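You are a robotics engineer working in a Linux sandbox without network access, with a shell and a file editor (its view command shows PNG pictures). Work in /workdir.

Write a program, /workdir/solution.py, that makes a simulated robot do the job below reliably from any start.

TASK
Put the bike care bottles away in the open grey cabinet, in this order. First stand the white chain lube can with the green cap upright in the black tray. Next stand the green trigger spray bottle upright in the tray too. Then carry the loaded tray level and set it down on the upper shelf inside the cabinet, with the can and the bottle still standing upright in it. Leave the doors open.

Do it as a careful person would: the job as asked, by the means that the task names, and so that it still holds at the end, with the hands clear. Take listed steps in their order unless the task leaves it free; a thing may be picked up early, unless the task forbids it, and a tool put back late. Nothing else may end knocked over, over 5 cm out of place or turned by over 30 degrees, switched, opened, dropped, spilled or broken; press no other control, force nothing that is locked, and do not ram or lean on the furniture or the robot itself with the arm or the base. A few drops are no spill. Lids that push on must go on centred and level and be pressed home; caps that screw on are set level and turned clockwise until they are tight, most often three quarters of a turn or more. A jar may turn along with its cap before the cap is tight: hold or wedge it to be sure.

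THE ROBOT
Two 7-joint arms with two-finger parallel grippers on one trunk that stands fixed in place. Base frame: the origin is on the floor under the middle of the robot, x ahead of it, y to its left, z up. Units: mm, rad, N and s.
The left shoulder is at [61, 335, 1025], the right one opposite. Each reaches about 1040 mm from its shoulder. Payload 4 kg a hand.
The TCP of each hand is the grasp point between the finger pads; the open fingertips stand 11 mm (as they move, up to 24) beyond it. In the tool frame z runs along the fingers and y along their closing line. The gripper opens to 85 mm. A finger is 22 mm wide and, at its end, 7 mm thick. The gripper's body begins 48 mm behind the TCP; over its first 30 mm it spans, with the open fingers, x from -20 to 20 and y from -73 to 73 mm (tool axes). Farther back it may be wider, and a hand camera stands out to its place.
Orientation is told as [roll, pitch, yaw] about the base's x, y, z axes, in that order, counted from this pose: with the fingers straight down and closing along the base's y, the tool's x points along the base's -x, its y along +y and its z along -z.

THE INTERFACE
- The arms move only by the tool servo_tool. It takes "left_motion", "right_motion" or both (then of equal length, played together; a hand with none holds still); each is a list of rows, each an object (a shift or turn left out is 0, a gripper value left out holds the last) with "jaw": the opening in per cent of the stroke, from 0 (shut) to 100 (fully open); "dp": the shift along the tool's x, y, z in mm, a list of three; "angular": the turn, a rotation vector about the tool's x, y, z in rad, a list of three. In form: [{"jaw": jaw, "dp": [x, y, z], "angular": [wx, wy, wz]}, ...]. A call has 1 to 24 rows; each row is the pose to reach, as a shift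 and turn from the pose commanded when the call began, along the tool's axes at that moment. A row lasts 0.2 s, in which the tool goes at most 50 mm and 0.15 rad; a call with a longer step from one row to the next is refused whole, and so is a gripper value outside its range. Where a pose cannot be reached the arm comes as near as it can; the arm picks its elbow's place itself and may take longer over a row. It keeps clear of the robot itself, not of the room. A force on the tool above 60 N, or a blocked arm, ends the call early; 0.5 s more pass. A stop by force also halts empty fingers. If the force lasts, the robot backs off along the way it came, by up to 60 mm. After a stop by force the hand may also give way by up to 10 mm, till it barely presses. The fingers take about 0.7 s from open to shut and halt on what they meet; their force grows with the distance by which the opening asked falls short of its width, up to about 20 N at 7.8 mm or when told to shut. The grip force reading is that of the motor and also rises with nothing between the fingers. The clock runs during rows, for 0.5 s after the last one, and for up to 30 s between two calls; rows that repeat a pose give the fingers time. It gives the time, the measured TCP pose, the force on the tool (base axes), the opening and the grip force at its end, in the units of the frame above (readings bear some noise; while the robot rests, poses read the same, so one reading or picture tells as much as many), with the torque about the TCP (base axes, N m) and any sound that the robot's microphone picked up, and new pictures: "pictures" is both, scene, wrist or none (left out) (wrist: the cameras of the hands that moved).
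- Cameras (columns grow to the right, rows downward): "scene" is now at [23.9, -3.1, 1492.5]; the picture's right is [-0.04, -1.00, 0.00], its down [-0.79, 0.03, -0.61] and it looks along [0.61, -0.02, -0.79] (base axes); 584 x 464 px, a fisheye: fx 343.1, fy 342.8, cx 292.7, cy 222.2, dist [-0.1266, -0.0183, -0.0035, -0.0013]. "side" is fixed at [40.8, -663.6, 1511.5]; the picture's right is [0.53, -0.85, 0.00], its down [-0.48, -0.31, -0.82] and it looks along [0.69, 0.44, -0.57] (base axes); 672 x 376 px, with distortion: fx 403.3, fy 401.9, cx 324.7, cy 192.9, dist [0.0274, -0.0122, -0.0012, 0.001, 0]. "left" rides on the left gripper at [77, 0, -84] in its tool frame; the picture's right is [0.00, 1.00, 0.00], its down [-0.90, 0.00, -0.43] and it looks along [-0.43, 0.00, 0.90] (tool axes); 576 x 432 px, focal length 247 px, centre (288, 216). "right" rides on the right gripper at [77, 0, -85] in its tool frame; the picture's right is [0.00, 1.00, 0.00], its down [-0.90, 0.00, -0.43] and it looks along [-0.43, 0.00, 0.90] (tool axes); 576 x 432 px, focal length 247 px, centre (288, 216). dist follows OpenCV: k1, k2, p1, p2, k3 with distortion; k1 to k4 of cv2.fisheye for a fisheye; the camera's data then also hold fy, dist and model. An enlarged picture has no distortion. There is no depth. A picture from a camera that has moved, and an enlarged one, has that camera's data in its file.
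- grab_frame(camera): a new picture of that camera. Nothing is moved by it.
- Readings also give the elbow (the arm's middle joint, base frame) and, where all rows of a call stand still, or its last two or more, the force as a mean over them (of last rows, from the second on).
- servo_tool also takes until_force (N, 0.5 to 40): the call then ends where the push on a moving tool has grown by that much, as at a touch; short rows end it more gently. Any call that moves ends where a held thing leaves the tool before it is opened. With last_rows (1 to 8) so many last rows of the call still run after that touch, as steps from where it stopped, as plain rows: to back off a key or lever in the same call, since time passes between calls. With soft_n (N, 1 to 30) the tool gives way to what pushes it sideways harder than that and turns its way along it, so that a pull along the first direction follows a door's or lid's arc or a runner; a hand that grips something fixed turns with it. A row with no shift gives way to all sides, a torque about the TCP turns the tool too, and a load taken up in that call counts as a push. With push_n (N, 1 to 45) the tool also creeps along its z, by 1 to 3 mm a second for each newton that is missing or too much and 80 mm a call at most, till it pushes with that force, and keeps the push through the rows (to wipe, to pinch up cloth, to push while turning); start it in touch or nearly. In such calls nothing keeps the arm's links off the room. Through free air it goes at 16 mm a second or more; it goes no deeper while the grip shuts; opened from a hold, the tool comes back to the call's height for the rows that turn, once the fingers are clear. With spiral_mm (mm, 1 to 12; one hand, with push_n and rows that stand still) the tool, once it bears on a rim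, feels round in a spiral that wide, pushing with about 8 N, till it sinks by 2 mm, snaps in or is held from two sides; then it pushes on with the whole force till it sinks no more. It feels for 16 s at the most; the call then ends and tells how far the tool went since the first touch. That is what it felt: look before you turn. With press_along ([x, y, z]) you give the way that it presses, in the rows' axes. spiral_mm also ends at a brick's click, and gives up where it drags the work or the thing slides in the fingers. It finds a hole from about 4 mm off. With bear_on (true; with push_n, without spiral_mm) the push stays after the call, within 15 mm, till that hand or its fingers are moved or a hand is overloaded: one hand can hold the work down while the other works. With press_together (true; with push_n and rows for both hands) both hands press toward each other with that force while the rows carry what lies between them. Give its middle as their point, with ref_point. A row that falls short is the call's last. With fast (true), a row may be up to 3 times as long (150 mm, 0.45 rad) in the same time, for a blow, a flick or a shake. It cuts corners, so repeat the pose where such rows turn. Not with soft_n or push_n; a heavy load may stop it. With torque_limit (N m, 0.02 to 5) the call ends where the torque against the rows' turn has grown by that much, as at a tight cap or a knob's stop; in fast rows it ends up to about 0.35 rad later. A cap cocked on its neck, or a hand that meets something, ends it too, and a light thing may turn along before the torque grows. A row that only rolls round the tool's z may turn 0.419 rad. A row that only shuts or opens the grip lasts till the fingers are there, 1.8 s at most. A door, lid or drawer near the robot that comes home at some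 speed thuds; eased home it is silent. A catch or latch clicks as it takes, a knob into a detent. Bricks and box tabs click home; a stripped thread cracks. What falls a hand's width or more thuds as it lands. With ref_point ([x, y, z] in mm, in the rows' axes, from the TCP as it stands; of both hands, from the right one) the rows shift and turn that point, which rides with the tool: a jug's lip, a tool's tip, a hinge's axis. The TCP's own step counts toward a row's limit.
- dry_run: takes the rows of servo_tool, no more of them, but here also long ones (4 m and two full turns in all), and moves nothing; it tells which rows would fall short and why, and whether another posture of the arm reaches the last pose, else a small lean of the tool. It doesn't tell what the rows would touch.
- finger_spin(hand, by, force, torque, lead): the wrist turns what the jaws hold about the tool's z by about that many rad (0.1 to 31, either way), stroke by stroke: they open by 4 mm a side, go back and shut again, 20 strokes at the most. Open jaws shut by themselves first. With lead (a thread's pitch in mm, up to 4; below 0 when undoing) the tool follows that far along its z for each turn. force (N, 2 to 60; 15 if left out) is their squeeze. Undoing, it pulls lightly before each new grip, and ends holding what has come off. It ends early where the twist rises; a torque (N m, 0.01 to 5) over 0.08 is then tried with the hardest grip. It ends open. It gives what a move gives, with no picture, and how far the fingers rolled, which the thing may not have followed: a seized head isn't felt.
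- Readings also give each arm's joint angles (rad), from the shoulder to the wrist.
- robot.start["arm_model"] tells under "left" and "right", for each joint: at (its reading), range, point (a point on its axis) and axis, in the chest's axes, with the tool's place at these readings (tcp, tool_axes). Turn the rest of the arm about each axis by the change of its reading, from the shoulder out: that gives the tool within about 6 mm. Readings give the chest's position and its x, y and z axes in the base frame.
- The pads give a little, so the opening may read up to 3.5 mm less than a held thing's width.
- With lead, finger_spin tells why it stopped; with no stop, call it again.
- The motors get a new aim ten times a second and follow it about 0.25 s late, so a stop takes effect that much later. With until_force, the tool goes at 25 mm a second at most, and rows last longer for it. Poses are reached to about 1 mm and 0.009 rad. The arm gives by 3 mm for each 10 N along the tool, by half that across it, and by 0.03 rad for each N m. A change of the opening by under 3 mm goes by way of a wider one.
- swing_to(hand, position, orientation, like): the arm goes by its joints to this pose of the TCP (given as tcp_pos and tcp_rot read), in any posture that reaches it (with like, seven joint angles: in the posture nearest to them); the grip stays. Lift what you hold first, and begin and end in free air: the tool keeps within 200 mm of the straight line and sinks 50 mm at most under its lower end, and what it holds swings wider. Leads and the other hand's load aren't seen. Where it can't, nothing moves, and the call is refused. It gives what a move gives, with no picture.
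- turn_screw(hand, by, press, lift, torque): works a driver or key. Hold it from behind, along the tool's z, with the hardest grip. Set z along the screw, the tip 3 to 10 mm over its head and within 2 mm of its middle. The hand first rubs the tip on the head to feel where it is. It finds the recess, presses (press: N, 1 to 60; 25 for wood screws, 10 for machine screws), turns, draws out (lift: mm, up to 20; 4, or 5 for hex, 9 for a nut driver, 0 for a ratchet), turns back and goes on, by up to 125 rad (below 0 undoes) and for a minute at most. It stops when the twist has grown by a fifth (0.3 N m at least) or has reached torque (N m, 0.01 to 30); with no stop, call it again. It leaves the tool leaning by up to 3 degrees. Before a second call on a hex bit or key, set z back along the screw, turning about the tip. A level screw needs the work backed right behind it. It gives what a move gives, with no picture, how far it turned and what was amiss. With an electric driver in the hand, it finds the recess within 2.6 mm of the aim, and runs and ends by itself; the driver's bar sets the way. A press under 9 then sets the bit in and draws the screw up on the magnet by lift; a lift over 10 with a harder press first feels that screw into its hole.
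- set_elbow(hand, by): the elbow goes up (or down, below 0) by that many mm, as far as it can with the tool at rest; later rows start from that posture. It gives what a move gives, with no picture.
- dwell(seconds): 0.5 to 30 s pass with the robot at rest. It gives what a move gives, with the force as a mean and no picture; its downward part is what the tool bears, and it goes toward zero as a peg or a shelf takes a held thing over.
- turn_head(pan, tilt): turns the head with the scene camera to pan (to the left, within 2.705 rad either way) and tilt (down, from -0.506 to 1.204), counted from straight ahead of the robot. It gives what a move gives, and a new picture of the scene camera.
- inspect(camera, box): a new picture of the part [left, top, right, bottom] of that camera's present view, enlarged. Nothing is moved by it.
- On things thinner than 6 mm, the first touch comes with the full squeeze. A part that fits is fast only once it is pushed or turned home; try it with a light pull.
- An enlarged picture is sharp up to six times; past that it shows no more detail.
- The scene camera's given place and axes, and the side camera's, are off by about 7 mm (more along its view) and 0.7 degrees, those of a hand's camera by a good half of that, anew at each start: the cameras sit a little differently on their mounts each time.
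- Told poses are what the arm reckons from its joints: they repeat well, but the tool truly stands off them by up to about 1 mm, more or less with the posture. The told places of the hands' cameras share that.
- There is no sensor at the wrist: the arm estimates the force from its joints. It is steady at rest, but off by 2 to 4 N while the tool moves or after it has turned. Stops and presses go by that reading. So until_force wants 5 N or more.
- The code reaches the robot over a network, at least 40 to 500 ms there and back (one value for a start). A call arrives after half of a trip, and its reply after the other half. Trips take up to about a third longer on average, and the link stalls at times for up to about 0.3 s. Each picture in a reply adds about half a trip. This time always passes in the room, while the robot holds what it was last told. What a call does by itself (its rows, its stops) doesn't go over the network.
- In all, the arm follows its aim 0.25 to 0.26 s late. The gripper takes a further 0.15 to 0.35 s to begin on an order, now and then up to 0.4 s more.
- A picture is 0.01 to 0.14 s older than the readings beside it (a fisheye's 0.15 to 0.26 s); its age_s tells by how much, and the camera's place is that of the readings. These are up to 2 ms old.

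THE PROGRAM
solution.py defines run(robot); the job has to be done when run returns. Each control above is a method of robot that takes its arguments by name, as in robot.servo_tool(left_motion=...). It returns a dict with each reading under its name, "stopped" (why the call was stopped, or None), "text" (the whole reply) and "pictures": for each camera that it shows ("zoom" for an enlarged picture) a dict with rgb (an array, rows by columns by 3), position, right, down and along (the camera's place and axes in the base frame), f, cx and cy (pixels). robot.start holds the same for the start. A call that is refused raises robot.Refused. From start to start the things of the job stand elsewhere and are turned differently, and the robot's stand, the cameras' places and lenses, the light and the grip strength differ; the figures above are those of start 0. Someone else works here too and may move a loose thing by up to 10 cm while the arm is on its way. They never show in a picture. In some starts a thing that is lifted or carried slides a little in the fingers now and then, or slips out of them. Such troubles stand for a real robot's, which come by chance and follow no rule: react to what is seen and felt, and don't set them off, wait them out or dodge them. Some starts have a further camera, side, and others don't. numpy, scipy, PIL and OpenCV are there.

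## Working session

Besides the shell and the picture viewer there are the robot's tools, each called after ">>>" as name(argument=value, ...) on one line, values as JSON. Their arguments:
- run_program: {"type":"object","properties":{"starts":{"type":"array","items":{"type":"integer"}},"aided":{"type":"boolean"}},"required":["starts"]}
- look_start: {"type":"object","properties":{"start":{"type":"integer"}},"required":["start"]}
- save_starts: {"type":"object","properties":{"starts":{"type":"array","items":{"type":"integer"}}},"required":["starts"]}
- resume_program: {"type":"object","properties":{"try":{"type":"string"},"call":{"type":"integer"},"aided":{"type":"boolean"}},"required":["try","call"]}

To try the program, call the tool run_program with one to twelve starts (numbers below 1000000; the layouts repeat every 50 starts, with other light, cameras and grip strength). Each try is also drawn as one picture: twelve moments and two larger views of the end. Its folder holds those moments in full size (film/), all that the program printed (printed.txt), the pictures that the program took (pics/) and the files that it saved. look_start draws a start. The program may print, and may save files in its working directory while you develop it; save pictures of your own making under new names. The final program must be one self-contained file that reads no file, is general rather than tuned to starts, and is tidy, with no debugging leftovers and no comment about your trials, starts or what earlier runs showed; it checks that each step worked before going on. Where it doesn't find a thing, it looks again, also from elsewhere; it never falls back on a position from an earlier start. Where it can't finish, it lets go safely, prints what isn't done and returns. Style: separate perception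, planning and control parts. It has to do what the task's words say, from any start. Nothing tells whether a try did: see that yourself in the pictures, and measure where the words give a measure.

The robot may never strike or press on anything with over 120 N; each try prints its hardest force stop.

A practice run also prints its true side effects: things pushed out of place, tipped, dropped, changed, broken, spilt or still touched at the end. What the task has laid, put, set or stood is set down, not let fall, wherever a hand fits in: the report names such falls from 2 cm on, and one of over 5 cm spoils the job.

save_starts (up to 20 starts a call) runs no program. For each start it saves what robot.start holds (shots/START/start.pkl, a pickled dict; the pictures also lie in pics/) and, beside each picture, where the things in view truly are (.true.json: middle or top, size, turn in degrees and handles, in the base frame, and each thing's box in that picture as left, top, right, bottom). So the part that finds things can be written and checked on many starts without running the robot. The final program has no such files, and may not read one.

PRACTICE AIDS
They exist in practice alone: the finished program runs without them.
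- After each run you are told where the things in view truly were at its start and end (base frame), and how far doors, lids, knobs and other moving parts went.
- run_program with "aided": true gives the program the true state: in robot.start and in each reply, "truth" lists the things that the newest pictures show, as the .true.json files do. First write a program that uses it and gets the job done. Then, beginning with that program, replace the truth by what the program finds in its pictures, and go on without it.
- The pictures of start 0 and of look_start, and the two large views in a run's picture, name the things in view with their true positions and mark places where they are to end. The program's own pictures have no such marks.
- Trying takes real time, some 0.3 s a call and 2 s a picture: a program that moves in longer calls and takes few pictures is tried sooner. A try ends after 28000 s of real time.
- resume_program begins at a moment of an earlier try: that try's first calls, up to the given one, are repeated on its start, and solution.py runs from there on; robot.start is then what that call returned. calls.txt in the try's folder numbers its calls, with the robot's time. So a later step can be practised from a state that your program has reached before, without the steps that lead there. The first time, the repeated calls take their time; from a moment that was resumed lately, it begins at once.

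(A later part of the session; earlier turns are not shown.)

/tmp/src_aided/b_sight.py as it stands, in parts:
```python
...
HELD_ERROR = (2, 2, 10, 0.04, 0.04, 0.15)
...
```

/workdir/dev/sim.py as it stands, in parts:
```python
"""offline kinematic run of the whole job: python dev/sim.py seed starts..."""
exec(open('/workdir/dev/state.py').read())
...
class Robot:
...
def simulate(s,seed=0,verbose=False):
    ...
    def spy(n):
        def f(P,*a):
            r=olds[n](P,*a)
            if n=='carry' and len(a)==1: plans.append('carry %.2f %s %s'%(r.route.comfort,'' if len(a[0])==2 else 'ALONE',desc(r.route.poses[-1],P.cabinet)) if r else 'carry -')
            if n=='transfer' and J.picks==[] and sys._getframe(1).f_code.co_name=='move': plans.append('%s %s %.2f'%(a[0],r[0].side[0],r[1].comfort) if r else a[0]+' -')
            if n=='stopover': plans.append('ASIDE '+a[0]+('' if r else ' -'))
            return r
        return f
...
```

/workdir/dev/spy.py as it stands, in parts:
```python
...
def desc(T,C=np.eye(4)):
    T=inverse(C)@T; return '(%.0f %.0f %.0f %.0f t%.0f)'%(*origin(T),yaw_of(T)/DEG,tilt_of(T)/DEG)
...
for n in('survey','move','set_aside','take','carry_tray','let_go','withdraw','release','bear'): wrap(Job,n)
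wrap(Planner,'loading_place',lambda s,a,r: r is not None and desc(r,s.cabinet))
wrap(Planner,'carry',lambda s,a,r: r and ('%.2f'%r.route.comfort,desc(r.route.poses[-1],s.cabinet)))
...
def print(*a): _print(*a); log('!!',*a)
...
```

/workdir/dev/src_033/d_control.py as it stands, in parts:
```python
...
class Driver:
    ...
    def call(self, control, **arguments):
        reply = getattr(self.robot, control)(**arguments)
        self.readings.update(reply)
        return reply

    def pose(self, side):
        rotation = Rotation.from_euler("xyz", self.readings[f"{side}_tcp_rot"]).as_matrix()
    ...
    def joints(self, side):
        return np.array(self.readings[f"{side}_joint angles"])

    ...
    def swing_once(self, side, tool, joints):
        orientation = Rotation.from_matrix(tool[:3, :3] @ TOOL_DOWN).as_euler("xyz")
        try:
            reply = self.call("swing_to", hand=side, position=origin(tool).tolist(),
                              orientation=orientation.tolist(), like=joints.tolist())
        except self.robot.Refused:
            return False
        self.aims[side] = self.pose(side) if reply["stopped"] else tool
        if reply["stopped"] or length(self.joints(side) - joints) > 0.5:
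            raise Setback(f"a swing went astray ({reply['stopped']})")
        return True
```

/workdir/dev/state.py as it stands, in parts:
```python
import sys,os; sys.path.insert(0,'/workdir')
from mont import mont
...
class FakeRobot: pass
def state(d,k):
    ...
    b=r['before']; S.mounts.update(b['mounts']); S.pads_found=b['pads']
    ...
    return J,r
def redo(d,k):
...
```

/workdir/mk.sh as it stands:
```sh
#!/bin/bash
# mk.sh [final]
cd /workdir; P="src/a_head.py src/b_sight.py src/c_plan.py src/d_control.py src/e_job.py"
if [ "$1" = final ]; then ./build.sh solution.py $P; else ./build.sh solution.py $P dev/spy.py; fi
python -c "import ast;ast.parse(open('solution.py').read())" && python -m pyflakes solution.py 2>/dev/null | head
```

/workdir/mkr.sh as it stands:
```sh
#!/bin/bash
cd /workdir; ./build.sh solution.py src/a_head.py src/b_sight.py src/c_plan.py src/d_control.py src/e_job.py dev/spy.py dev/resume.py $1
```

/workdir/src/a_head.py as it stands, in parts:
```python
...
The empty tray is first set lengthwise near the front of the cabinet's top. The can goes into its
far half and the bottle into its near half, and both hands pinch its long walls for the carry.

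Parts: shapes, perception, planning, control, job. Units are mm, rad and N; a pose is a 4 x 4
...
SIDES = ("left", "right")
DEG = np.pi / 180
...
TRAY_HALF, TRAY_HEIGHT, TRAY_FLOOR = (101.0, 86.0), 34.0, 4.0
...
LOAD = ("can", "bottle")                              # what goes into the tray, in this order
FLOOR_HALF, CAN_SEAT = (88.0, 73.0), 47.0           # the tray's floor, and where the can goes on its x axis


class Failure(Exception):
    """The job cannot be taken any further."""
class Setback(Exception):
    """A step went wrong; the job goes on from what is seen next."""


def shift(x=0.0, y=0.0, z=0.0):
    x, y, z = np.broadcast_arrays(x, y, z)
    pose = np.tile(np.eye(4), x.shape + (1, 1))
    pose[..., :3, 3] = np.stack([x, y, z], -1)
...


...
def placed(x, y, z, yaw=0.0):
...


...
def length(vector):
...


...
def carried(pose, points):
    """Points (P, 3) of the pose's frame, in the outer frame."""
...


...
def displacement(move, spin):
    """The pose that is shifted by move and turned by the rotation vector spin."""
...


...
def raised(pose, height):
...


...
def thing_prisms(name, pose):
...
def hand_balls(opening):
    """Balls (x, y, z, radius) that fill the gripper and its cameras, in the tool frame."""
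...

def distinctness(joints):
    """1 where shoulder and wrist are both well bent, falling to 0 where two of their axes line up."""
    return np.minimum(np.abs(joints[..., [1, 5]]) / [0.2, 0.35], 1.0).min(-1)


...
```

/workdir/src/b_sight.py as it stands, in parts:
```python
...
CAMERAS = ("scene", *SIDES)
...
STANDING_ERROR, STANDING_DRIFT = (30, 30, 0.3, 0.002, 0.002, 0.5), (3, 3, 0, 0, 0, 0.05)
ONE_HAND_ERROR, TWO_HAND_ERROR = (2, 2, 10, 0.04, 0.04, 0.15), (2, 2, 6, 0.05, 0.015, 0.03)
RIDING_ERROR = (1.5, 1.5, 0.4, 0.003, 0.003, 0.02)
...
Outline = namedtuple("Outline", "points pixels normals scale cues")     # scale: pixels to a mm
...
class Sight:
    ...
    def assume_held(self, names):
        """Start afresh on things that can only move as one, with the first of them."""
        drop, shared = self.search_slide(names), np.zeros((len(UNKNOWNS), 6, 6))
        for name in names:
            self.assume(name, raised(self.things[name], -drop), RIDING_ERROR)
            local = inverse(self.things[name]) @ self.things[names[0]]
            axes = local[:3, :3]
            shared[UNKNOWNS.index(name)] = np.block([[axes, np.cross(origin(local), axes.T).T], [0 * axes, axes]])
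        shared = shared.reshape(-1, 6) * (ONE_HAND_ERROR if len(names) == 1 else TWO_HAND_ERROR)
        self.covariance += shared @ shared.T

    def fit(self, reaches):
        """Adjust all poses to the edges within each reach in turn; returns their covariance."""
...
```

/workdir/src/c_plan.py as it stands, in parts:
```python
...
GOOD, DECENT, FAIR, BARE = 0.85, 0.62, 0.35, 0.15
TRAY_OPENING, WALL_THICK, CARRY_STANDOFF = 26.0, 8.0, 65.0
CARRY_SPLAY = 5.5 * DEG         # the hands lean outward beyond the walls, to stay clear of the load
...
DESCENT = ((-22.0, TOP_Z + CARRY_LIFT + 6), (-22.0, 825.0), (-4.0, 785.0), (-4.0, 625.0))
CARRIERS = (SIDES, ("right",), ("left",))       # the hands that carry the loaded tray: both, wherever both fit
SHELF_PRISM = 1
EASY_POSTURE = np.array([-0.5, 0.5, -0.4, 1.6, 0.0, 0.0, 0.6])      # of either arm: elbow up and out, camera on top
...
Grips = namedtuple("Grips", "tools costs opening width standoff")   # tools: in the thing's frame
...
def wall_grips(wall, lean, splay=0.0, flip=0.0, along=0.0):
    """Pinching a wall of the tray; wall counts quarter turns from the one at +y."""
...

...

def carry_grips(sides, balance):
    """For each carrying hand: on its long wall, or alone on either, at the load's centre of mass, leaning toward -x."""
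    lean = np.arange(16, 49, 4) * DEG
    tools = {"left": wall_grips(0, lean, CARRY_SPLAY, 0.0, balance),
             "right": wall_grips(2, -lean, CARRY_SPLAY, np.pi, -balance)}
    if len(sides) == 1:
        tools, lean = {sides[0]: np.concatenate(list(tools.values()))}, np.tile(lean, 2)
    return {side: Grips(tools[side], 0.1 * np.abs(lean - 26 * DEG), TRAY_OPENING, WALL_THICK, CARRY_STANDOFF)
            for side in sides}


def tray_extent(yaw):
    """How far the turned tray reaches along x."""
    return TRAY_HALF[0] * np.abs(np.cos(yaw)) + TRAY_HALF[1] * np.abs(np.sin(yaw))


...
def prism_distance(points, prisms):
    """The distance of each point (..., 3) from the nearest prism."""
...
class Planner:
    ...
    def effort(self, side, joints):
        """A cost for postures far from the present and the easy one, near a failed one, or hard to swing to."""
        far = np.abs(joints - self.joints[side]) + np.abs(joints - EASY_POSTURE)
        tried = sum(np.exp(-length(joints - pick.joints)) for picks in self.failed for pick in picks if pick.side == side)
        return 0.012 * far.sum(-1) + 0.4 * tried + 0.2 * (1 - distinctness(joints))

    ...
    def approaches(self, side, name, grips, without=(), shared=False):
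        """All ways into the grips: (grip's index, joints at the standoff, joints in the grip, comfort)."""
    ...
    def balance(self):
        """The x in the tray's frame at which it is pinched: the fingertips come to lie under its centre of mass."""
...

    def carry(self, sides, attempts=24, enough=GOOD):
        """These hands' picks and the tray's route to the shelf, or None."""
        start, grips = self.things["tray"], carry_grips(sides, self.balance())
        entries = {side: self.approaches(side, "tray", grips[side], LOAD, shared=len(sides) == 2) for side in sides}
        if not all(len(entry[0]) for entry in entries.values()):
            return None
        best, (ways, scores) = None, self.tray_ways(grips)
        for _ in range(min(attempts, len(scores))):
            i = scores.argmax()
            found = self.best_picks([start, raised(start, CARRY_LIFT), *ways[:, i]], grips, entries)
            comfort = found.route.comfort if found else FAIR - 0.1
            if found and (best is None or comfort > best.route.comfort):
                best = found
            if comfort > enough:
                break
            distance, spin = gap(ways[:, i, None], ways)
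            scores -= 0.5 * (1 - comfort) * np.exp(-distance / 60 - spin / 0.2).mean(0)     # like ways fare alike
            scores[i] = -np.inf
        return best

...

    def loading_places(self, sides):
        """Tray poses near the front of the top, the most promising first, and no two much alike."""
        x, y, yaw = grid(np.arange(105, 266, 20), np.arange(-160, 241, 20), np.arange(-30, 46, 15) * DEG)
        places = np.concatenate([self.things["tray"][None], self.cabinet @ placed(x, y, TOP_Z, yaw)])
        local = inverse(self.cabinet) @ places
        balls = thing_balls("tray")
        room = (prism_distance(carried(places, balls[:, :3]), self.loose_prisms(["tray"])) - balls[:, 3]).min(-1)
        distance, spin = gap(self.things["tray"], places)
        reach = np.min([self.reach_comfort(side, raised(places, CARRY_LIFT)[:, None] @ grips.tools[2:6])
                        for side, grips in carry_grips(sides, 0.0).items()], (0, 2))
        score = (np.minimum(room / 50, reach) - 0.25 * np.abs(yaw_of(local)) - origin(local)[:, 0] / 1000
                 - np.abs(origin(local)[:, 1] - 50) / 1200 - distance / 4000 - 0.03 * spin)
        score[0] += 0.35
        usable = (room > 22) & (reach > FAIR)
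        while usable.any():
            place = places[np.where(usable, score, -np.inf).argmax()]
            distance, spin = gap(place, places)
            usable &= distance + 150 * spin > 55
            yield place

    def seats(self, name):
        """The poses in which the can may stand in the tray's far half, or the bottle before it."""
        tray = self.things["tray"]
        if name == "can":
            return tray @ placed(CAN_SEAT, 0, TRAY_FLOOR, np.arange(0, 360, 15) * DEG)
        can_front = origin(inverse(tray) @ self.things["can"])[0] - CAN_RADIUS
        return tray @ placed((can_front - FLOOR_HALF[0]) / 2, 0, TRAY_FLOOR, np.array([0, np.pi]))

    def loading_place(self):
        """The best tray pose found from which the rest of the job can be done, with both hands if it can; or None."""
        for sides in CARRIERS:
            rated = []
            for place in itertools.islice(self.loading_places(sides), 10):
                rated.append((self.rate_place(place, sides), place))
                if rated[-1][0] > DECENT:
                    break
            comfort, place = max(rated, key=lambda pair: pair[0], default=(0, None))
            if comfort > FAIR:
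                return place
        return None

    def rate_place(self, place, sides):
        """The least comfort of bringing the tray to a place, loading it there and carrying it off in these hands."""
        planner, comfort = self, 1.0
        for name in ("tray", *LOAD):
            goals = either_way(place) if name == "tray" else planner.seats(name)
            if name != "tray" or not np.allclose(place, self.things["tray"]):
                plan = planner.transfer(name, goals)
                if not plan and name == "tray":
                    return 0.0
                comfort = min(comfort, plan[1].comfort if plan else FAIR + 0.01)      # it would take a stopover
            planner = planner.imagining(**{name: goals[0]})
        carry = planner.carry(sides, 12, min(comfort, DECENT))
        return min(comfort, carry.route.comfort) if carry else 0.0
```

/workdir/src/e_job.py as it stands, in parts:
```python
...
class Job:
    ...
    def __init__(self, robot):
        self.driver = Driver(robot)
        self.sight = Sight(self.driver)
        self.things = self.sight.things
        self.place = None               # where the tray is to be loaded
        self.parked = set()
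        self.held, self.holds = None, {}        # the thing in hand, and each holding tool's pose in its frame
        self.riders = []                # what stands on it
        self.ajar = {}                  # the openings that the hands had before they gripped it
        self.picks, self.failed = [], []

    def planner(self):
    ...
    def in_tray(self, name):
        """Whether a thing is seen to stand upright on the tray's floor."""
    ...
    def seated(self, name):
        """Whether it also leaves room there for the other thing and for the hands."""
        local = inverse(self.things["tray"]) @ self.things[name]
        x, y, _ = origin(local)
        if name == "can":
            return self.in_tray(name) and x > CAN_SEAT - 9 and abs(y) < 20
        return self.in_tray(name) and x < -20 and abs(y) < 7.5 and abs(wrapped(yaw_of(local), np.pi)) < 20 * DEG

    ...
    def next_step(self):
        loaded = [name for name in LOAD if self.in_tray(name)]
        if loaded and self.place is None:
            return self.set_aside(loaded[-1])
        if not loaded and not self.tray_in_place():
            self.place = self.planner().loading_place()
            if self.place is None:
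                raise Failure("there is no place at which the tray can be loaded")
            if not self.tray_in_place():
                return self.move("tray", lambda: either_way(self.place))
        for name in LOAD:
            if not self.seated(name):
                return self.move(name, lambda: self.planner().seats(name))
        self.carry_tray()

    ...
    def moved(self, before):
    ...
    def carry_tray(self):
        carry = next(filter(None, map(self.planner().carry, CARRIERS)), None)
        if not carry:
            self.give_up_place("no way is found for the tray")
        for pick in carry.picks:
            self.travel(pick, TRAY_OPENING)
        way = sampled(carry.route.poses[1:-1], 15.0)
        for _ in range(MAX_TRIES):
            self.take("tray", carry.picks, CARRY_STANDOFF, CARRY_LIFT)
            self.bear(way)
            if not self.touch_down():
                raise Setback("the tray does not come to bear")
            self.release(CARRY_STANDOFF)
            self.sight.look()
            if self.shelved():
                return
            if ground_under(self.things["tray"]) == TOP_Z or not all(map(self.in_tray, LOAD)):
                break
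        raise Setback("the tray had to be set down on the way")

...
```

```bash
cd /workdir && cp -r src dev/src_037 && python - <<'E'
import re
def sub(f,a,b,n=1):
    s=open(f).read(); assert s.count(a)>=1,(f,a); assert n==0 or s.count(a)==n,(f,a,s.count(a)); open(f,'w').write(s.replace(a,b))
A,B,C,D,E=['src/'+x for x in('a_head.py','b_sight.py','c_plan.py','d_control.py','e_job.py')]
sub(A,'''def distinctness(joints):
    """1 where shoulder and wrist are both well bent, falling to 0 where two of their axes line up."""
    return np.minimum(np.abs(joints[..., [1, 5]]) / [0.2, 0.35], 1.0).min(-1)
''','''def sureness(joints):
    """How surely a swing ends in a posture: 1 at best, 0 where two axes line up or the upper arm leans far back."""
    shoulder, wrist = joints[..., 1], joints[..., 5]
    return np.minimum(np.min([np.abs(shoulder) / 0.2, np.abs(wrist) / 0.42, (shoulder + 0.62) / 0.15], 0), 1.0)
''')
sub(C,'distinctness','sureness',0); sub(D,'distinctness','sureness',0)
sub(A,'''FLOOR_HALF, CAN_SEAT = (88.0, 73.0), 47.0           # the tray's floor, and where the can goes on its x axis
''','''FLOOR_HALF = (88.0, 73.0)                             # of the tray
''')
sub(C,'''CARRIERS = (SIDES, ("right",), ("left",))       # the hands that carry the loaded tray: both, wherever both fit
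''','''# The hands that carry the loaded tray, each with the sign of its wall's y: both hands, wherever both fit.
CARRIERS = ({"left": 1, "right": -1}, {"right": 1}, {"right": -1}, {"left": 1}, {"left": -1})
''')
s=open(C).read()
a=s.index('def carry_grips'); b=s.index('def tray_extent')
s=s[:a]+'''def carry_grips(carriers, balance):
    """For each carrying hand: on its wall at the load's centre of mass, leaning toward -x; a lone hand goes deeper."""
    lean, deeper = np.arange(16, 49, 4) * DEG, 3.0 * (len(carriers) == 1)
    tools = {side: wall_grips(1 - sign, sign * lean, CARRY_SPLAY, np.pi * (sign < 0), sign * balance)
             for side, sign in carriers.items()}
    costs = 0.1 * np.abs(lean - 26 * DEG)
    return {side: Grips(raised(tools[side], -deeper), costs, TRAY_OPENING, WALL_THICK, CARRY_STANDOFF) for side in tools}


def can_seat(carriers):
    """The can's x and y in the tray: in its far half, and by a lone hand's wall, to twist that hand less."""
    return np.array([47.0, 34.0 * sum(carriers.values())])


'''+s[b:]
open(C,'w').write(s)
sub(C,'''    def carry(self, sides, attempts=24, enough=GOOD):
        """These hands' picks and the tray's route to the shelf, or None."""
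        start, grips = self.things["tray"], carry_grips(sides, self.balance())
        entries = {side: self.approaches(side, "tray", grips[side], LOAD, shared=len(sides) == 2) for side in sides}
''','''    def carry(self, carriers, attempts=24, enough=GOOD):
        """These hands' picks and the tray's route to the shelf, or None."""
        start, grips = self.things["tray"], carry_grips(carriers, self.balance())
        entries = {side: self.approaches(side, "tray", grips[side], LOAD, shared=len(grips) == 2) for side in grips}
''')
sub(C,'def loading_places(self, sides):','def loading_places(self, carriers):')
sub(C,'carry_grips(sides, 0.0)','carry_grips(carriers, 0.0)')
sub(C,'def seats(self, name):','def seats(self, name, carriers):')
sub(C,'placed(CAN_SEAT, 0, TRAY_FLOOR,','placed(*can_seat(carriers), TRAY_FLOOR,')
sub(C,'''        """The best tray pose found from which the rest of the job can be done, with both hands if it can; or None."""
        for sides in CARRIERS:
            rated = []
            for place in itertools.islice(self.loading_places(sides), 10):
                rated.append((self.rate_place(place, sides), place))
''','''        """The best tray pose found from which the rest of the job can be done, and the hands that carry it then."""
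        for carriers in CARRIERS:
            rated = []
            for place in itertools.islice(self.loading_places(carriers), 10):
                rated.append((self.rate_place(place, carriers), place))
''')
sub(C,'''                return place
        return None

    def rate_place(self, place, sides):''','''                return place, carriers
        raise Failure("there is no place at which the tray can be loaded")

    def rate_place(self, place, carriers):''')
sub(C,'else planner.seats(name)','else planner.seats(name, carriers)')
sub(C,'planner.carry(sides, 12,','planner.carry(carriers, 12,')
sub(E,'''        self.place = None               # where the tray is to be loaded
''','''        self.place, self.carriers = None, None  # where the tray is to be loaded, and the hands that then carry it
''')
sub(E,'''            return self.in_tray(name) and x > CAN_SEAT - 9 and abs(y) < 20
''','''            return self.in_tray(name) and (np.abs(can_seat(self.carriers) - [x, y]) < [9, 12]).all()
''')
sub(E,'''            self.place = self.planner().loading_place()
            if self.place is None:
                raise Failure("there is no place at which the tray can be loaded")
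''','''            self.place, self.carriers = self.planner().loading_place()
''')
sub(E,'self.planner().seats(name))','self.planner().seats(name, self.carriers))')
sub(E,'carry = next(filter(None, map(self.planner().carry, CARRIERS)), None)','carry = self.planner().carry(self.carriers)')
sub('dev/spy.py',"r is not None and desc(r,s.cabinet))","(desc(r[0],s.cabinet),r[1]))")
sub('dev/sim.py',"else 'ALONE'","else 'ALONE%s'%a[0]")
E
grep -n "CAN_SEAT" src/*; export OMP_NUM_THREADS=1 OPENBLAS_NUM_THREADS=1; python dev/sim.py 0 15 & python dev/sim.py 1 15; wait
```

```text
15 ok    21s looks 45 swings 32/24 tray r 1.00 | can l 1.00 | bottle r 0.93 | carry 0.85 ALONE{'right': 1} (133.0 110.0 482.0 0.0) 
15 ok    35s looks 46 swings 30/25 tray r 1.00 | can r 1.00 | bottle r 1.00 | carry 0.74 ALONE{'right': 1} (133.0 95.0 482.0 0.0) 
```

```bash
cd /workdir && export OMP_NUM_THREADS=1 OPENBLAS_NUM_THREADS=1; cat > /tmp/c1.py <<'E'
exec(open('/workdir/dev/state.py').read())
np.set_printoptions(precision=0,suppress=True,linewidth=200)
for car in CARRIERS[:2]:
  for cy in(0,6):
    can=placed(*can_seat(car)+[-3,cy],4)
    for by in (0,np.pi):
        bot=placed((can[0,3]-33-88)/2,0,4,by); bal=(4*can[0,3]+5.5*bot[0,3])/11.7-4
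        g=list(carry_grips(car,bal).values())[0]; hb=hand_balls(26.)
        P=carried(g.tools[None]@shift(0,0,-np.arange(0,66,8))[:,None],hb[:,:3])
        print(car,cy,round(by),'can',(prism_distance(P,thing_prisms('can',can))-hb[:,3]).min((0,2)),'bottle',(prism_distance(P,thing_prisms('bottle',bot))-hb[:,3]).min((0,2)))
E
python /tmp/c1.py
```

```text
{'left': 1, 'right': -1} 0 0 can [32. 32. 32. 33. 33. 33. 33. 33. 33.] bottle [4. 3. 2. 1. 0. 0. 1. 2. 4.]
{'left': 1, 'right': -1} 0 3 can [32. 32. 32. 33. 33. 33. 33. 33. 33.] bottle [4. 3. 2. 1. 0. 0. 1. 2. 4.]
{'left': 1, 'right': -1} 6 0 can [28. 28. 28. 28. 28. 28. 28. 28. 28.] bottle [4. 3. 2. 1. 0. 0. 1. 2. 4.]
{'left': 1, 'right': -1} 6 3 can [28. 28. 28. 28. 28. 28. 28. 28. 28.] bottle [4. 3. 2. 1. 0. 0. 1. 2. 4.]
{'right': 1} 0 0 can [12. 12. 12. 12. 12. 12. 12. 12. 12.] bottle [3. 2. 1. 1. 0. 0. 1. 2. 4.]
{'right': 1} 0 3 can [12. 12. 12. 12. 12. 12. 12. 12. 12.] bottle [3. 2. 1. 1. 0. 0. 1. 2. 4.]
{'right': 1} 6 0 can [9. 9. 9. 9. 9. 9. 9. 9. 9.] bottle [3. 2. 1. 1. 0. 0. 1. 2. 4.]
{'right': 1} 6 3 can [9. 9. 9. 9. 9. 9. 9. 9. 9.] bottle [3. 2. 1. 1. 0. 0. 1. 2. 4.]
```

```bash
cd /workdir && ./mk.sh && cat dev/lg.sh
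```

```text
#!/bin/sh
sed 's/cab([^)]*) [0-9.]* //; s/ [0-9.]*s w / w /' /workdir/runs/$1/log.txt | cut -c1-150 | grep -v '^   transfer.*s (' | sed -n "${2:-1,\$}p"
```

>>> run_program(starts=[115,215,265,315])

```text
start 115: the program ran to its end; ended at 268 s after 218 calls; force stops 0; side effects: none; picture: runs/039_start115/film.png
truly, at the start (base frame, mm): chain lube can middle [613.0, -363.0, 981.0], turned -102.0 degrees; gear tray top [448.0, -448.0, 903.0], turned 123.0 degrees; bike cleaner bottle middle [222.0, -798.0, 1012.0], turned -70.0 degrees; gear tray middle [448.0, -448.0, 917.0], turned 123.0 degrees; top garage cabinet shelf top [429.0, -599.0, 482.0], turned -135.0 degrees; lid middle [613.0, -363.0, 1053.0], turned -102.0 degrees; bike cleaner bottle trigger middle [211.0, -769.0, 1080.0], turned to -0.0 degrees (shut 0.0, open 20.0)
truly, at the end (base frame, mm): chain lube can middle [492.0, -458.0, 567.0], turned -101.0 degrees; gear tray top [435.0, -450.0, 485.0], turned 46.0 degrees; bike cleaner bottle middle [402.0, -419.0, 598.0], turned -45.0 degrees; gear tray middle [435.0, -450.0, 499.0], turned 46.0 degrees; top garage cabinet shelf top [429.0, -599.0, 482.0], turned -135.0 degrees; bike cleaner bottle trigger middle [380.0, -397.0, 666.0], turned to -0.0 degrees (shut 0.0, open 20.0); lid middle [492.0, -458.0, 639.0], turned -101.0 degrees; left garage cabinet door middle [414.0, -38.0, 470.0], turned to 105.0 degrees (shut 0.0, open 105.0); funnel middle [509.0, -602.0, 544.0], turned -141.0 degrees; masking tape middle [391.0, -707.0, 494.0], turned -133.0 degrees
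truly, parts that move: bike cleaner bottle trigger turns from 0 (shut) to 20 (open) degrees: -0 at the start, -0 to -0 on the way, -0 at the end; left garage cabinet door turns from 0 (shut) to 105 (open) degrees: 105 at the start, 105 to 105 on the way, 105 at the end
The loaded tray stands on the upper shelf.

start 215: the program ran to its end; ended at 337 s after 319 calls; force stops 0; side effects: none; picture: runs/039_start215/film.png
truly, at the start (base frame, mm): chain lube can middle [613.0, -363.0, 981.0], turned -102.0 degrees; gear tray top [448.0, -448.0, 903.0], turned 123.0 degrees; bike cleaner bottle middle [222.0, -798.0, 1012.0], turned -70.0 degrees; gear tray middle [448.0, -448.0, 917.0], turned 123.0 degrees; top garage cabinet shelf top [429.0, -599.0, 482.0], turned -135.0 degrees; lid middle [613.0, -363.0, 1053.0], turned -102.0 degrees; bike cleaner bottle trigger middle [211.0, -769.0, 1080.0], turned to -0.0 degrees (shut 0.0, open 20.0)
truly, at the end (base frame, mm): chain lube can middle [481.0, -459.0, 567.0], turned -108.0 degrees; bike cleaner bottle middle [400.0, -411.0, 598.0], turned -44.0 degrees; gear tray middle [430.0, -444.0, 499.0], turned 44.0 degrees; top garage cabinet shelf top [429.0, -599.0, 482.0], turned -135.0 degrees; bike cleaner bottle trigger middle [377.0, -390.0, 666.0], turned to -0.0 degrees (shut 0.0, open 20.0); lid middle [481.0, -459.0, 639.0], turned -108.0 degrees; left garage cabinet door middle [414.0, -38.0, 470.0], turned to 105.0 degrees (shut 0.0, open 105.0); funnel middle [509.0, -602.0, 544.0], turned -141.0 degrees
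truly, parts that move: bike cleaner bottle trigger turns from 0 (shut) to 20 (open) degrees: -0 at the start, -0 to -0 on the way, -0 at the end; left garage cabinet door turns from 0 (shut) to 105 (open) degrees: 105 at the start, 105 to 105 on the way, 105 at the end
   slid tray 15 look 8
The tray slid in the fingers; gripping it again.
   slid tray 7 look 12
The tray slid in the fingers; gripping it again.
   slid tray 5 look 18
   slid can 21 look 30
   slid tray 21 look 59
The tray slid in the fingers; gripping it again.
   slid tray 4 look 64
The loaded tray stands on the upper shelf.

start 265: the program ran to its end; ended at 272 s after 235 calls; force stops 0; side effects: none; picture: runs/039_start265/film.png
truly, at the start (base frame, mm): chain lube can middle [613.0, -363.0, 981.0], turned -102.0 degrees; gear tray top [448.0, -448.0, 903.0], turned 123.0 degrees; bike cleaner bottle middle [222.0, -798.0, 1012.0], turned -70.0 degrees; gear tray middle [448.0, -448.0, 917.0], turned 123.0 degrees; top garage cabinet shelf top [429.0, -599.0, 482.0], turned -135.0 degrees; bike cleaner bottle trigger middle [211.0, -769.0, 1080.0], turned to -0.0 degrees (shut 0.0, open 20.0); lid middle [613.0, -363.0, 1053.0], turned -102.0 degrees
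truly, at the end (base frame, mm): chain lube can middle [491.0, -459.0, 567.0], turned -101.0 degrees; gear tray top [434.0, -449.0, 485.0], turned 46.0 degrees; bike cleaner bottle middle [402.0, -419.0, 598.0], turned -43.0 degrees; gear tray middle [434.0, -449.0, 499.0], turned 46.0 degrees; top garage cabinet shelf top [429.0, -599.0, 482.0], turned -135.0 degrees; bike cleaner bottle trigger middle [380.0, -398.0, 666.0], turned to -0.0 degrees (shut 0.0, open 20.0); lid middle [491.0, -459.0, 639.0], turned -101.0 degrees; left garage cabinet door middle [414.0, -38.0, 470.0], turned to 105.0 degrees (shut 0.0, open 105.0); funnel middle [509.0, -602.0, 544.0], turned -141.0 degrees; masking tape middle [391.0, -707.0, 494.0], turned -133.0 degrees
truly, parts that move: bike cleaner bottle trigger turns from 0 (shut) to 20 (open) degrees: -0 at the start, -0 to -0 on the way, -0 at the end; left garage cabinet door turns from 0 (shut) to 105 (open) degrees: 105 at the start, 105 to 105 on the way, 105 at the end
The loaded tray stands on the upper shelf.

start 315: the program ran to its end; ended at 372 s after 220 calls; force stops 0; side effects: none; picture: runs/039_start315/film.png
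truly, at the start (base frame, mm): chain lube can middle [613.0, -363.0, 981.0], turned -102.0 degrees; gear tray top [448.0, -448.0, 903.0], turned 123.0 degrees; bike cleaner bottle middle [222.0, -798.0, 1012.0], turned -70.0 degrees; gear tray middle [448.0, -448.0, 917.0], turned 123.0 degrees; top garage cabinet shelf top [429.0, -599.0, 482.0], turned -135.0 degrees; lid middle [613.0, -363.0, 1053.0], turned -102.0 degrees; bike cleaner bottle trigger middle [211.0, -769.0, 1080.0], turned to -0.0 degrees (shut 0.0, open 20.0)
truly, at the end (base frame, mm): chain lube can middle [493.0, -461.0, 567.0], turned -103.0 degrees; gear tray top [434.0, -450.0, 485.0], turned 45.0 degrees; bike cleaner bottle middle [402.0, -422.0, 598.0], turned -46.0 degrees; gear tray middle [434.0, -450.0, 499.0], turned 45.0 degrees; top garage cabinet shelf top [429.0, -599.0, 482.0], turned -135.0 degrees; bike cleaner bottle trigger middle [381.0, -400.0, 666.0], turned to -0.0 degrees (shut 0.0, open 20.0); lid middle [493.0, -461.0, 639.0], turned -103.0 degrees; left garage cabinet door middle [414.0, -38.0, 470.0], turned to 105.0 degrees (shut 0.0, open 105.0); funnel middle [509.0, -602.0, 544.0], turned -141.0 degrees; masking tape middle [391.0, -707.0, 494.0], turned -133.0 degrees
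truly, parts that move: bike cleaner bottle trigger turns from 0 (shut) to 20 (open) degrees: -0 at the start, -0 to -0 on the way, -0 at the end; left garage cabinet door turns from 0 (shut) to 105 (open) degrees: 105 at the start, 105 to 105 on the way, 105 at the end
The loaded tray stands on the upper shelf.
```

```bash
cd /workdir && for s in 115 215 265 315; do echo == $s; grep -c . runs/039_start$s/log.txt; grep -E 'swing off|stopped|sound' runs/039_start$s/log.txt | cut -c1-200; done; dev/lg.sh 039_start115 | tail -32
```

```text
== 115
107
   swing off 0.38 left from [-0.35, 1.06, -1.26, 1.52, -0.12, 1.07, 1.63] like [-0.73, 1.28, -1.65, 1.66, -0.18, 0.88, 1.42] got [-0.74, 1.15, -1.5, 1.66, -0.42, 0.93, 1.63] t: 15.7 | left_tcp_pos: [4
== 215
144
== 265
109
   swing off 0.43 left from [-0.34, 1.01, -1.27, 1.52, -0.12, 1.12, 1.6] like [-0.73, 1.28, -1.65, 1.66, -0.18, 0.88, 1.42] got [-0.74, 1.13, -1.47, 1.66, -0.45, 0.95, 1.65] t: 17.5 | left_tcp_pos: [4
== 315
106
   swing off 0.41 left from [-0.34, 1.05, -1.24, 1.53, -0.13, 1.06, 1.64] like [-0.73, 1.28, -1.65, 1.66, -0.18, 0.88, 1.42] got [-0.74, 1.14, -1.48, 1.66, -0.44, 0.94, 1.64] t: 22.2 | left_tcp_pos: [
 25 t155 w 85 85 tra(103 121 901 0 t0) 0.96 can(151 154 904 1 t0) 0.95 bot(240 -291 901 156 t0) 0.84
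 26 t158 w 85 85 tra(104 121 901 1 t0) 0.95 can(152 154 904 1 t0) 0.94 bot(240 -291 901 156 t0) 0.87
> take bottle
 27 t161 w 85 85 tra(104 121 901 1 t0) 0.95 can(152 154 904 1 t0) 0.95 bot(240 -291 901 156 t0) 0.88
 28 t164 w 85 85 tra(104 121 901 0 t0) 0.95 can(152 154 904 1 t0) 0.95 bot(240 -291 901 156 t0) 0.84
 29 t168 w 85 70 tra(104 121 901 1 t0) 0.95 can(152 154 904 1 t0) 0.95 bot*(240 -291 921 156 t0) 0.82
 30 t172 w 85 70 tra(104 121 901 0 t0) 0.95 can(152 154 904 1 t0) 0.93 bot*(180 -160 920 164 t0) 0.78
 31 t177 w 85 70 tra(104 121 901 0 t0) 0.95 can(152 153 904 1 t0) 0.91 bot*(123 -34 939 172 t1) 0.81
 32 t180 w 85 70 tra(104 122 901 1 t0) 0.95 can(152 153 904 1 t0) 0.91 bot*(103 9 948 174 t0) 0.81
 33 t182 w 85 70 tra(103 121 901 0 t0) 0.93 can(153 152 904 1 t0) 0.90 bot*(95 25 948 175 t0) 0.81
 34 t186 w 85 70 tra(104 121 901 1 t0) 0.91 can(151 154 904 1 t0) 0.95 bot*(67 121 949 -180 t1) 0.79
 35 t193 w 85 70 tra(105 120 901 2 t0) 0.89 can(152 154 904 1 t0) 0.93 bot*(66 121 906 180 t1) 0.83
> release
> survey
 36 t211 w 85 85 tra(103 120 901 0 t0) 0.95 can(152 154 904 1 t0) 0.94 bot(67 120 904 178 t0) 0.87
> carry_tray
   carry 4.6s ('0.85', '(133 110 482 0 t0)')
 37 t229 w 85 26 tra(104 121 901 1 t0) 0.95 can(152 154 904 1 t0) 0.94 bot(67 120 904 178 t0) 0.86
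 38 t231 w 85 26 tra(104 121 901 0 t0) 0.91 can(150 154 904 1 t0) 0.90 bot(67 121 904 178 t0) 0.85
 39 t234 w 85 26 tra(103 121 901 0 t0) 0.90 can(150 154 904 1 t0) 0.93 bot(66 121 904 177 t0) 0.77
> take tray
 40 t236 w 85 26 tra(104 122 901 0 t0) 0.93 can(150 153 904 1 t0) 0.86 bot(66 121 904 178 t0) 0.77
 41 t239 w 85 26 tra(104 121 901 1 t0) 0.90 can(150 153 904 1 t0) 0.88 bot(66 120 904 177 t0) 0.79
 42 t243 w 85 5 tra*(100 117 921 -2 t1) 0.87 can*(149 149 924 -1 t1) 0.84 bot*(63 118 925 175 t2) 0.83
> bear
 43 t247 w 85 5 tra*(-127 179 854 -0 t1) 0.40 can*(-77 213 857 0 t1) 0.93 bot*(-161 180 858 177 t1) 0.73
 44 t252 w 85 5 tra*(-79 155 581 -1 t1) 0.12 can*(-28 188 585 0 t1) 0.82 bot*(-113 154 585 177 t1) 0.73
> release
 45 t264 w 85 26 tra(159 110 482 2 t0) 0.38 can(184 141 486 1 t0) 0.47 bot(100 104 486 177 t0) 0.60
> withdraw
 46 t267 w 85 26 tra(160 109 482 1 t0) 0.54 can(184 141 486 1 t0) 0.35 bot(100 106 486 178 t0) 0.75
!! The loaded tray stands on the upper shelf.
```

View /workdir/runs/039_start115/film.png

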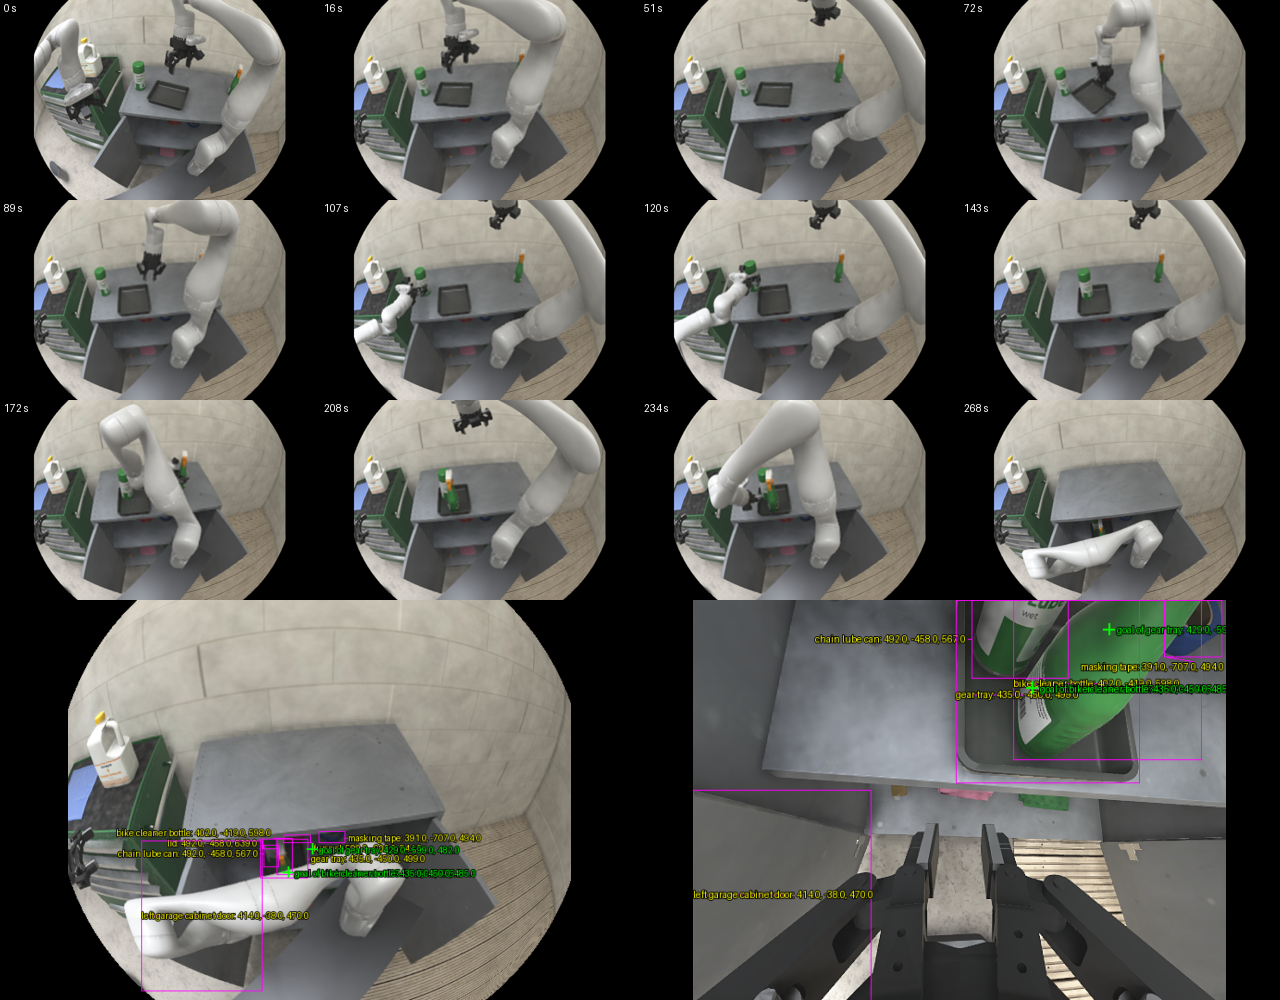

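```bash
cd /workdir && awk 'length>120{print FILENAME":"FNR": "length": "$0}' src/*.py; python - <<'E'
import re,glob
s=''.join(open(f).read() for f in sorted(glob.glob('/workdir/src/*.py')))
names=set(re.findall(r'def (\w+)',s))|set(re.findall(r'\b([A-Z][A-Z_]{2,})\b',s))|set(re.findall(r'self\.(\w+)',s))
print([n for n in sorted(names) if len(re.findall(r'\b%s\b'%n,s))<2])
E
cat build.sh
```

```text
src/b_sight.py:176: 126:         return Outline(*(a[shown] for a in (points, pixels, across * np.sign(scale)[:, None], np.abs(scale), edges.cues[on])))
src/b_sight.py:447: 124:                     (self.mounts if name in CAMERAS else self.things)[name] = poses[name] @ displacement(step[:3], step[3:])
src/c_plan.py:63: 121:     return {side: Grips(raised(tools[side], -deeper), costs, TRAY_OPENING, WALL_THICK, CARRY_STANDOFF) for side in tools}
src/c_plan.py:210: 122:         tried = sum(np.exp(-length(joints - pick.joints)) for picks in self.failed for pick in picks if pick.side == side)
src/c_plan.py:221: 125:             stops = np.clip(start + rng.beta(0.6, 0.6, (count, 1)) * (goal - start) + scatter, arm.low + 0.3, arm.high - 0.3)
src/c_plan.py:244: 123:                 needed = np.minimum((at_ends - 0.1 + (1.5 + berth / 10) * length(path[..., None, :] - ends)).min(-1), 0.98)
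['BORDER_REPLICATE', 'MORPH_OPEN', 'run']
#!/bin/bash
# usage: build.sh out parts...
out=$1; shift; : > $out; first=1
for f in "$@"; do [ $first = 1 ] || printf '\n\n' >> $out; first=0; cat $f >> $out; done
```

```bash
cd /workdir && python - <<'E'
def sub(f,a,b,n=1):
    s=open(f).read(); assert s.count(a)>=1,(f,a); assert n==0 or s.count(a)==n,(f,a,s.count(a)); open(f,'w').write(s.replace(a,b))
A,B,C,D,E=['src/'+x for x in('a_head.py','b_sight.py','c_plan.py','d_control.py','e_job.py')]
sub(B,'''        return Outline(*(a[shown] for a in (points, pixels, across * np.sign(scale)[:, None], np.abs(scale), edges.cues[on])))
''','''        fields = points, pixels, across * np.sign(scale)[:, None], np.abs(scale), edges.cues[on]
        return Outline(*(field[shown] for field in fields))
''')
sub(B,'''                    (self.mounts if name in CAMERAS else self.things)[name] = poses[name] @ displacement(step[:3], step[3:])
''','''                    store = self.mounts if name in CAMERAS else self.things
                    store[name] = poses[name] @ displacement(step[:3], step[3:])
''')
sub(B,'ONE_HAND_ERROR, TWO_HAND_ERROR =','HELD_ERROR, LOADED_TRAY_ERROR =')
sub(B,'(ONE_HAND_ERROR if len(names) == 1 else TWO_HAND_ERROR)','(HELD_ERROR if len(names) == 1 else LOADED_TRAY_ERROR)')
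sub(C,'''    lean, deeper = np.arange(16, 49, 4) * DEG, 3.0 * (len(carriers) == 1)
    tools = {side: wall_grips(1 - sign, sign * lean, CARRY_SPLAY, np.pi * (sign < 0), sign * balance)
             for side, sign in carriers.items()}
    costs = 0.1 * np.abs(lean - 26 * DEG)
    return {side: Grips(raised(tools[side], -deeper), costs, TRAY_OPENING, WALL_THICK, CARRY_STANDOFF) for side in tools}
''','''    lean, deeper = np.arange(16, 49, 4) * DEG, shift(0, 0, -3.0 * (len(carriers) == 1))
    return {side: Grips(deeper @ wall_grips(1 - sign, sign * lean, CARRY_SPLAY, np.pi * (sign < 0), sign * balance),
                        0.1 * np.abs(lean - 26 * DEG), TRAY_OPENING, WALL_THICK, CARRY_STANDOFF)
            for side, sign in carriers.items()}
''')
sub(C,'''        tried = sum(np.exp(-length(joints - pick.joints)) for picks in self.failed for pick in picks if pick.side == side)
''','''        tried = sum(np.exp(-length(joints - pick.joints))
                    for pick in itertools.chain(*self.failed) if pick.side == side)
''')
sub(C,'''            stops = np.clip(start + rng.beta(0.6, 0.6, (count, 1)) * (goal - start) + scatter, arm.low + 0.3, arm.high - 0.3)
''','''            stops = start + rng.beta(0.6, 0.6, (count, 1)) * (goal - start) + scatter
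            stops = np.clip(stops, arm.low + 0.3, arm.high - 0.3)
''')
sub(C,'''                needed = np.minimum((at_ends - 0.1 + (1.5 + berth / 10) * length(path[..., None, :] - ends)).min(-1), 0.98)
''','''                from_ends = length(path[..., None, :] - ends)
                needed = np.minimum((at_ends - 0.1 + (1.5 + berth / 10) * from_ends).min(-1), 0.98)
''')
sub(A,'''far half and the bottle into its near half, and both hands pinch its long walls for the carry.
''','''far half and the bottle into its near half, and the hands pinch its long walls for the carry;
where there is no room for both, one hand carries it alone.
''')
sub(A,'''    """A step went wrong; the job goes on from what is seen next."""
''','''    """A step went wrong; the job goes on from what is seen next."""


class Refusal(Setback):
    """The robot refused a call, and nothing has moved."""
''')
sub(D,'''        reply = getattr(self.robot, control)(**arguments)
''','''        try:
            reply = getattr(self.robot, control)(**arguments)
        except self.robot.Refused as reason:
            raise Refusal(f"{control} was refused ({reason})") from reason
''')
sub(D,'        except self.robot.Refused:\n            return False','        except Refusal:\n            return False')
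E
awk 'length>120{print FILENAME":"FNR": "length}' src/*.py; grep -l truly runs/039_start115/* | head; export OMP_NUM_THREADS=1 OPENBLAS_NUM_THREADS=1; python dev/see.py 039_start115 right,scene 1.0 45 46
```

```text
45 right can tcp [-97.57  61.28  77.51] az -15 dip 52 w 25.9 F [-0.3, -1.4, -0.2] 0.0
45 right bottle tcp [ 21.58 -94.57  77.46] az 170 dip 52 w 25.9 F [-0.3, -1.4, -0.2] 0.0
45 right tray tcp [-73.56  92.09  81.5 ] az -15 dip 52 w 25.9 F [-0.3, -1.4, -0.2] 0.0grep: runs/039_start115/film: Is a directory
grep: runs/039_start115/pics: Is a directory
```

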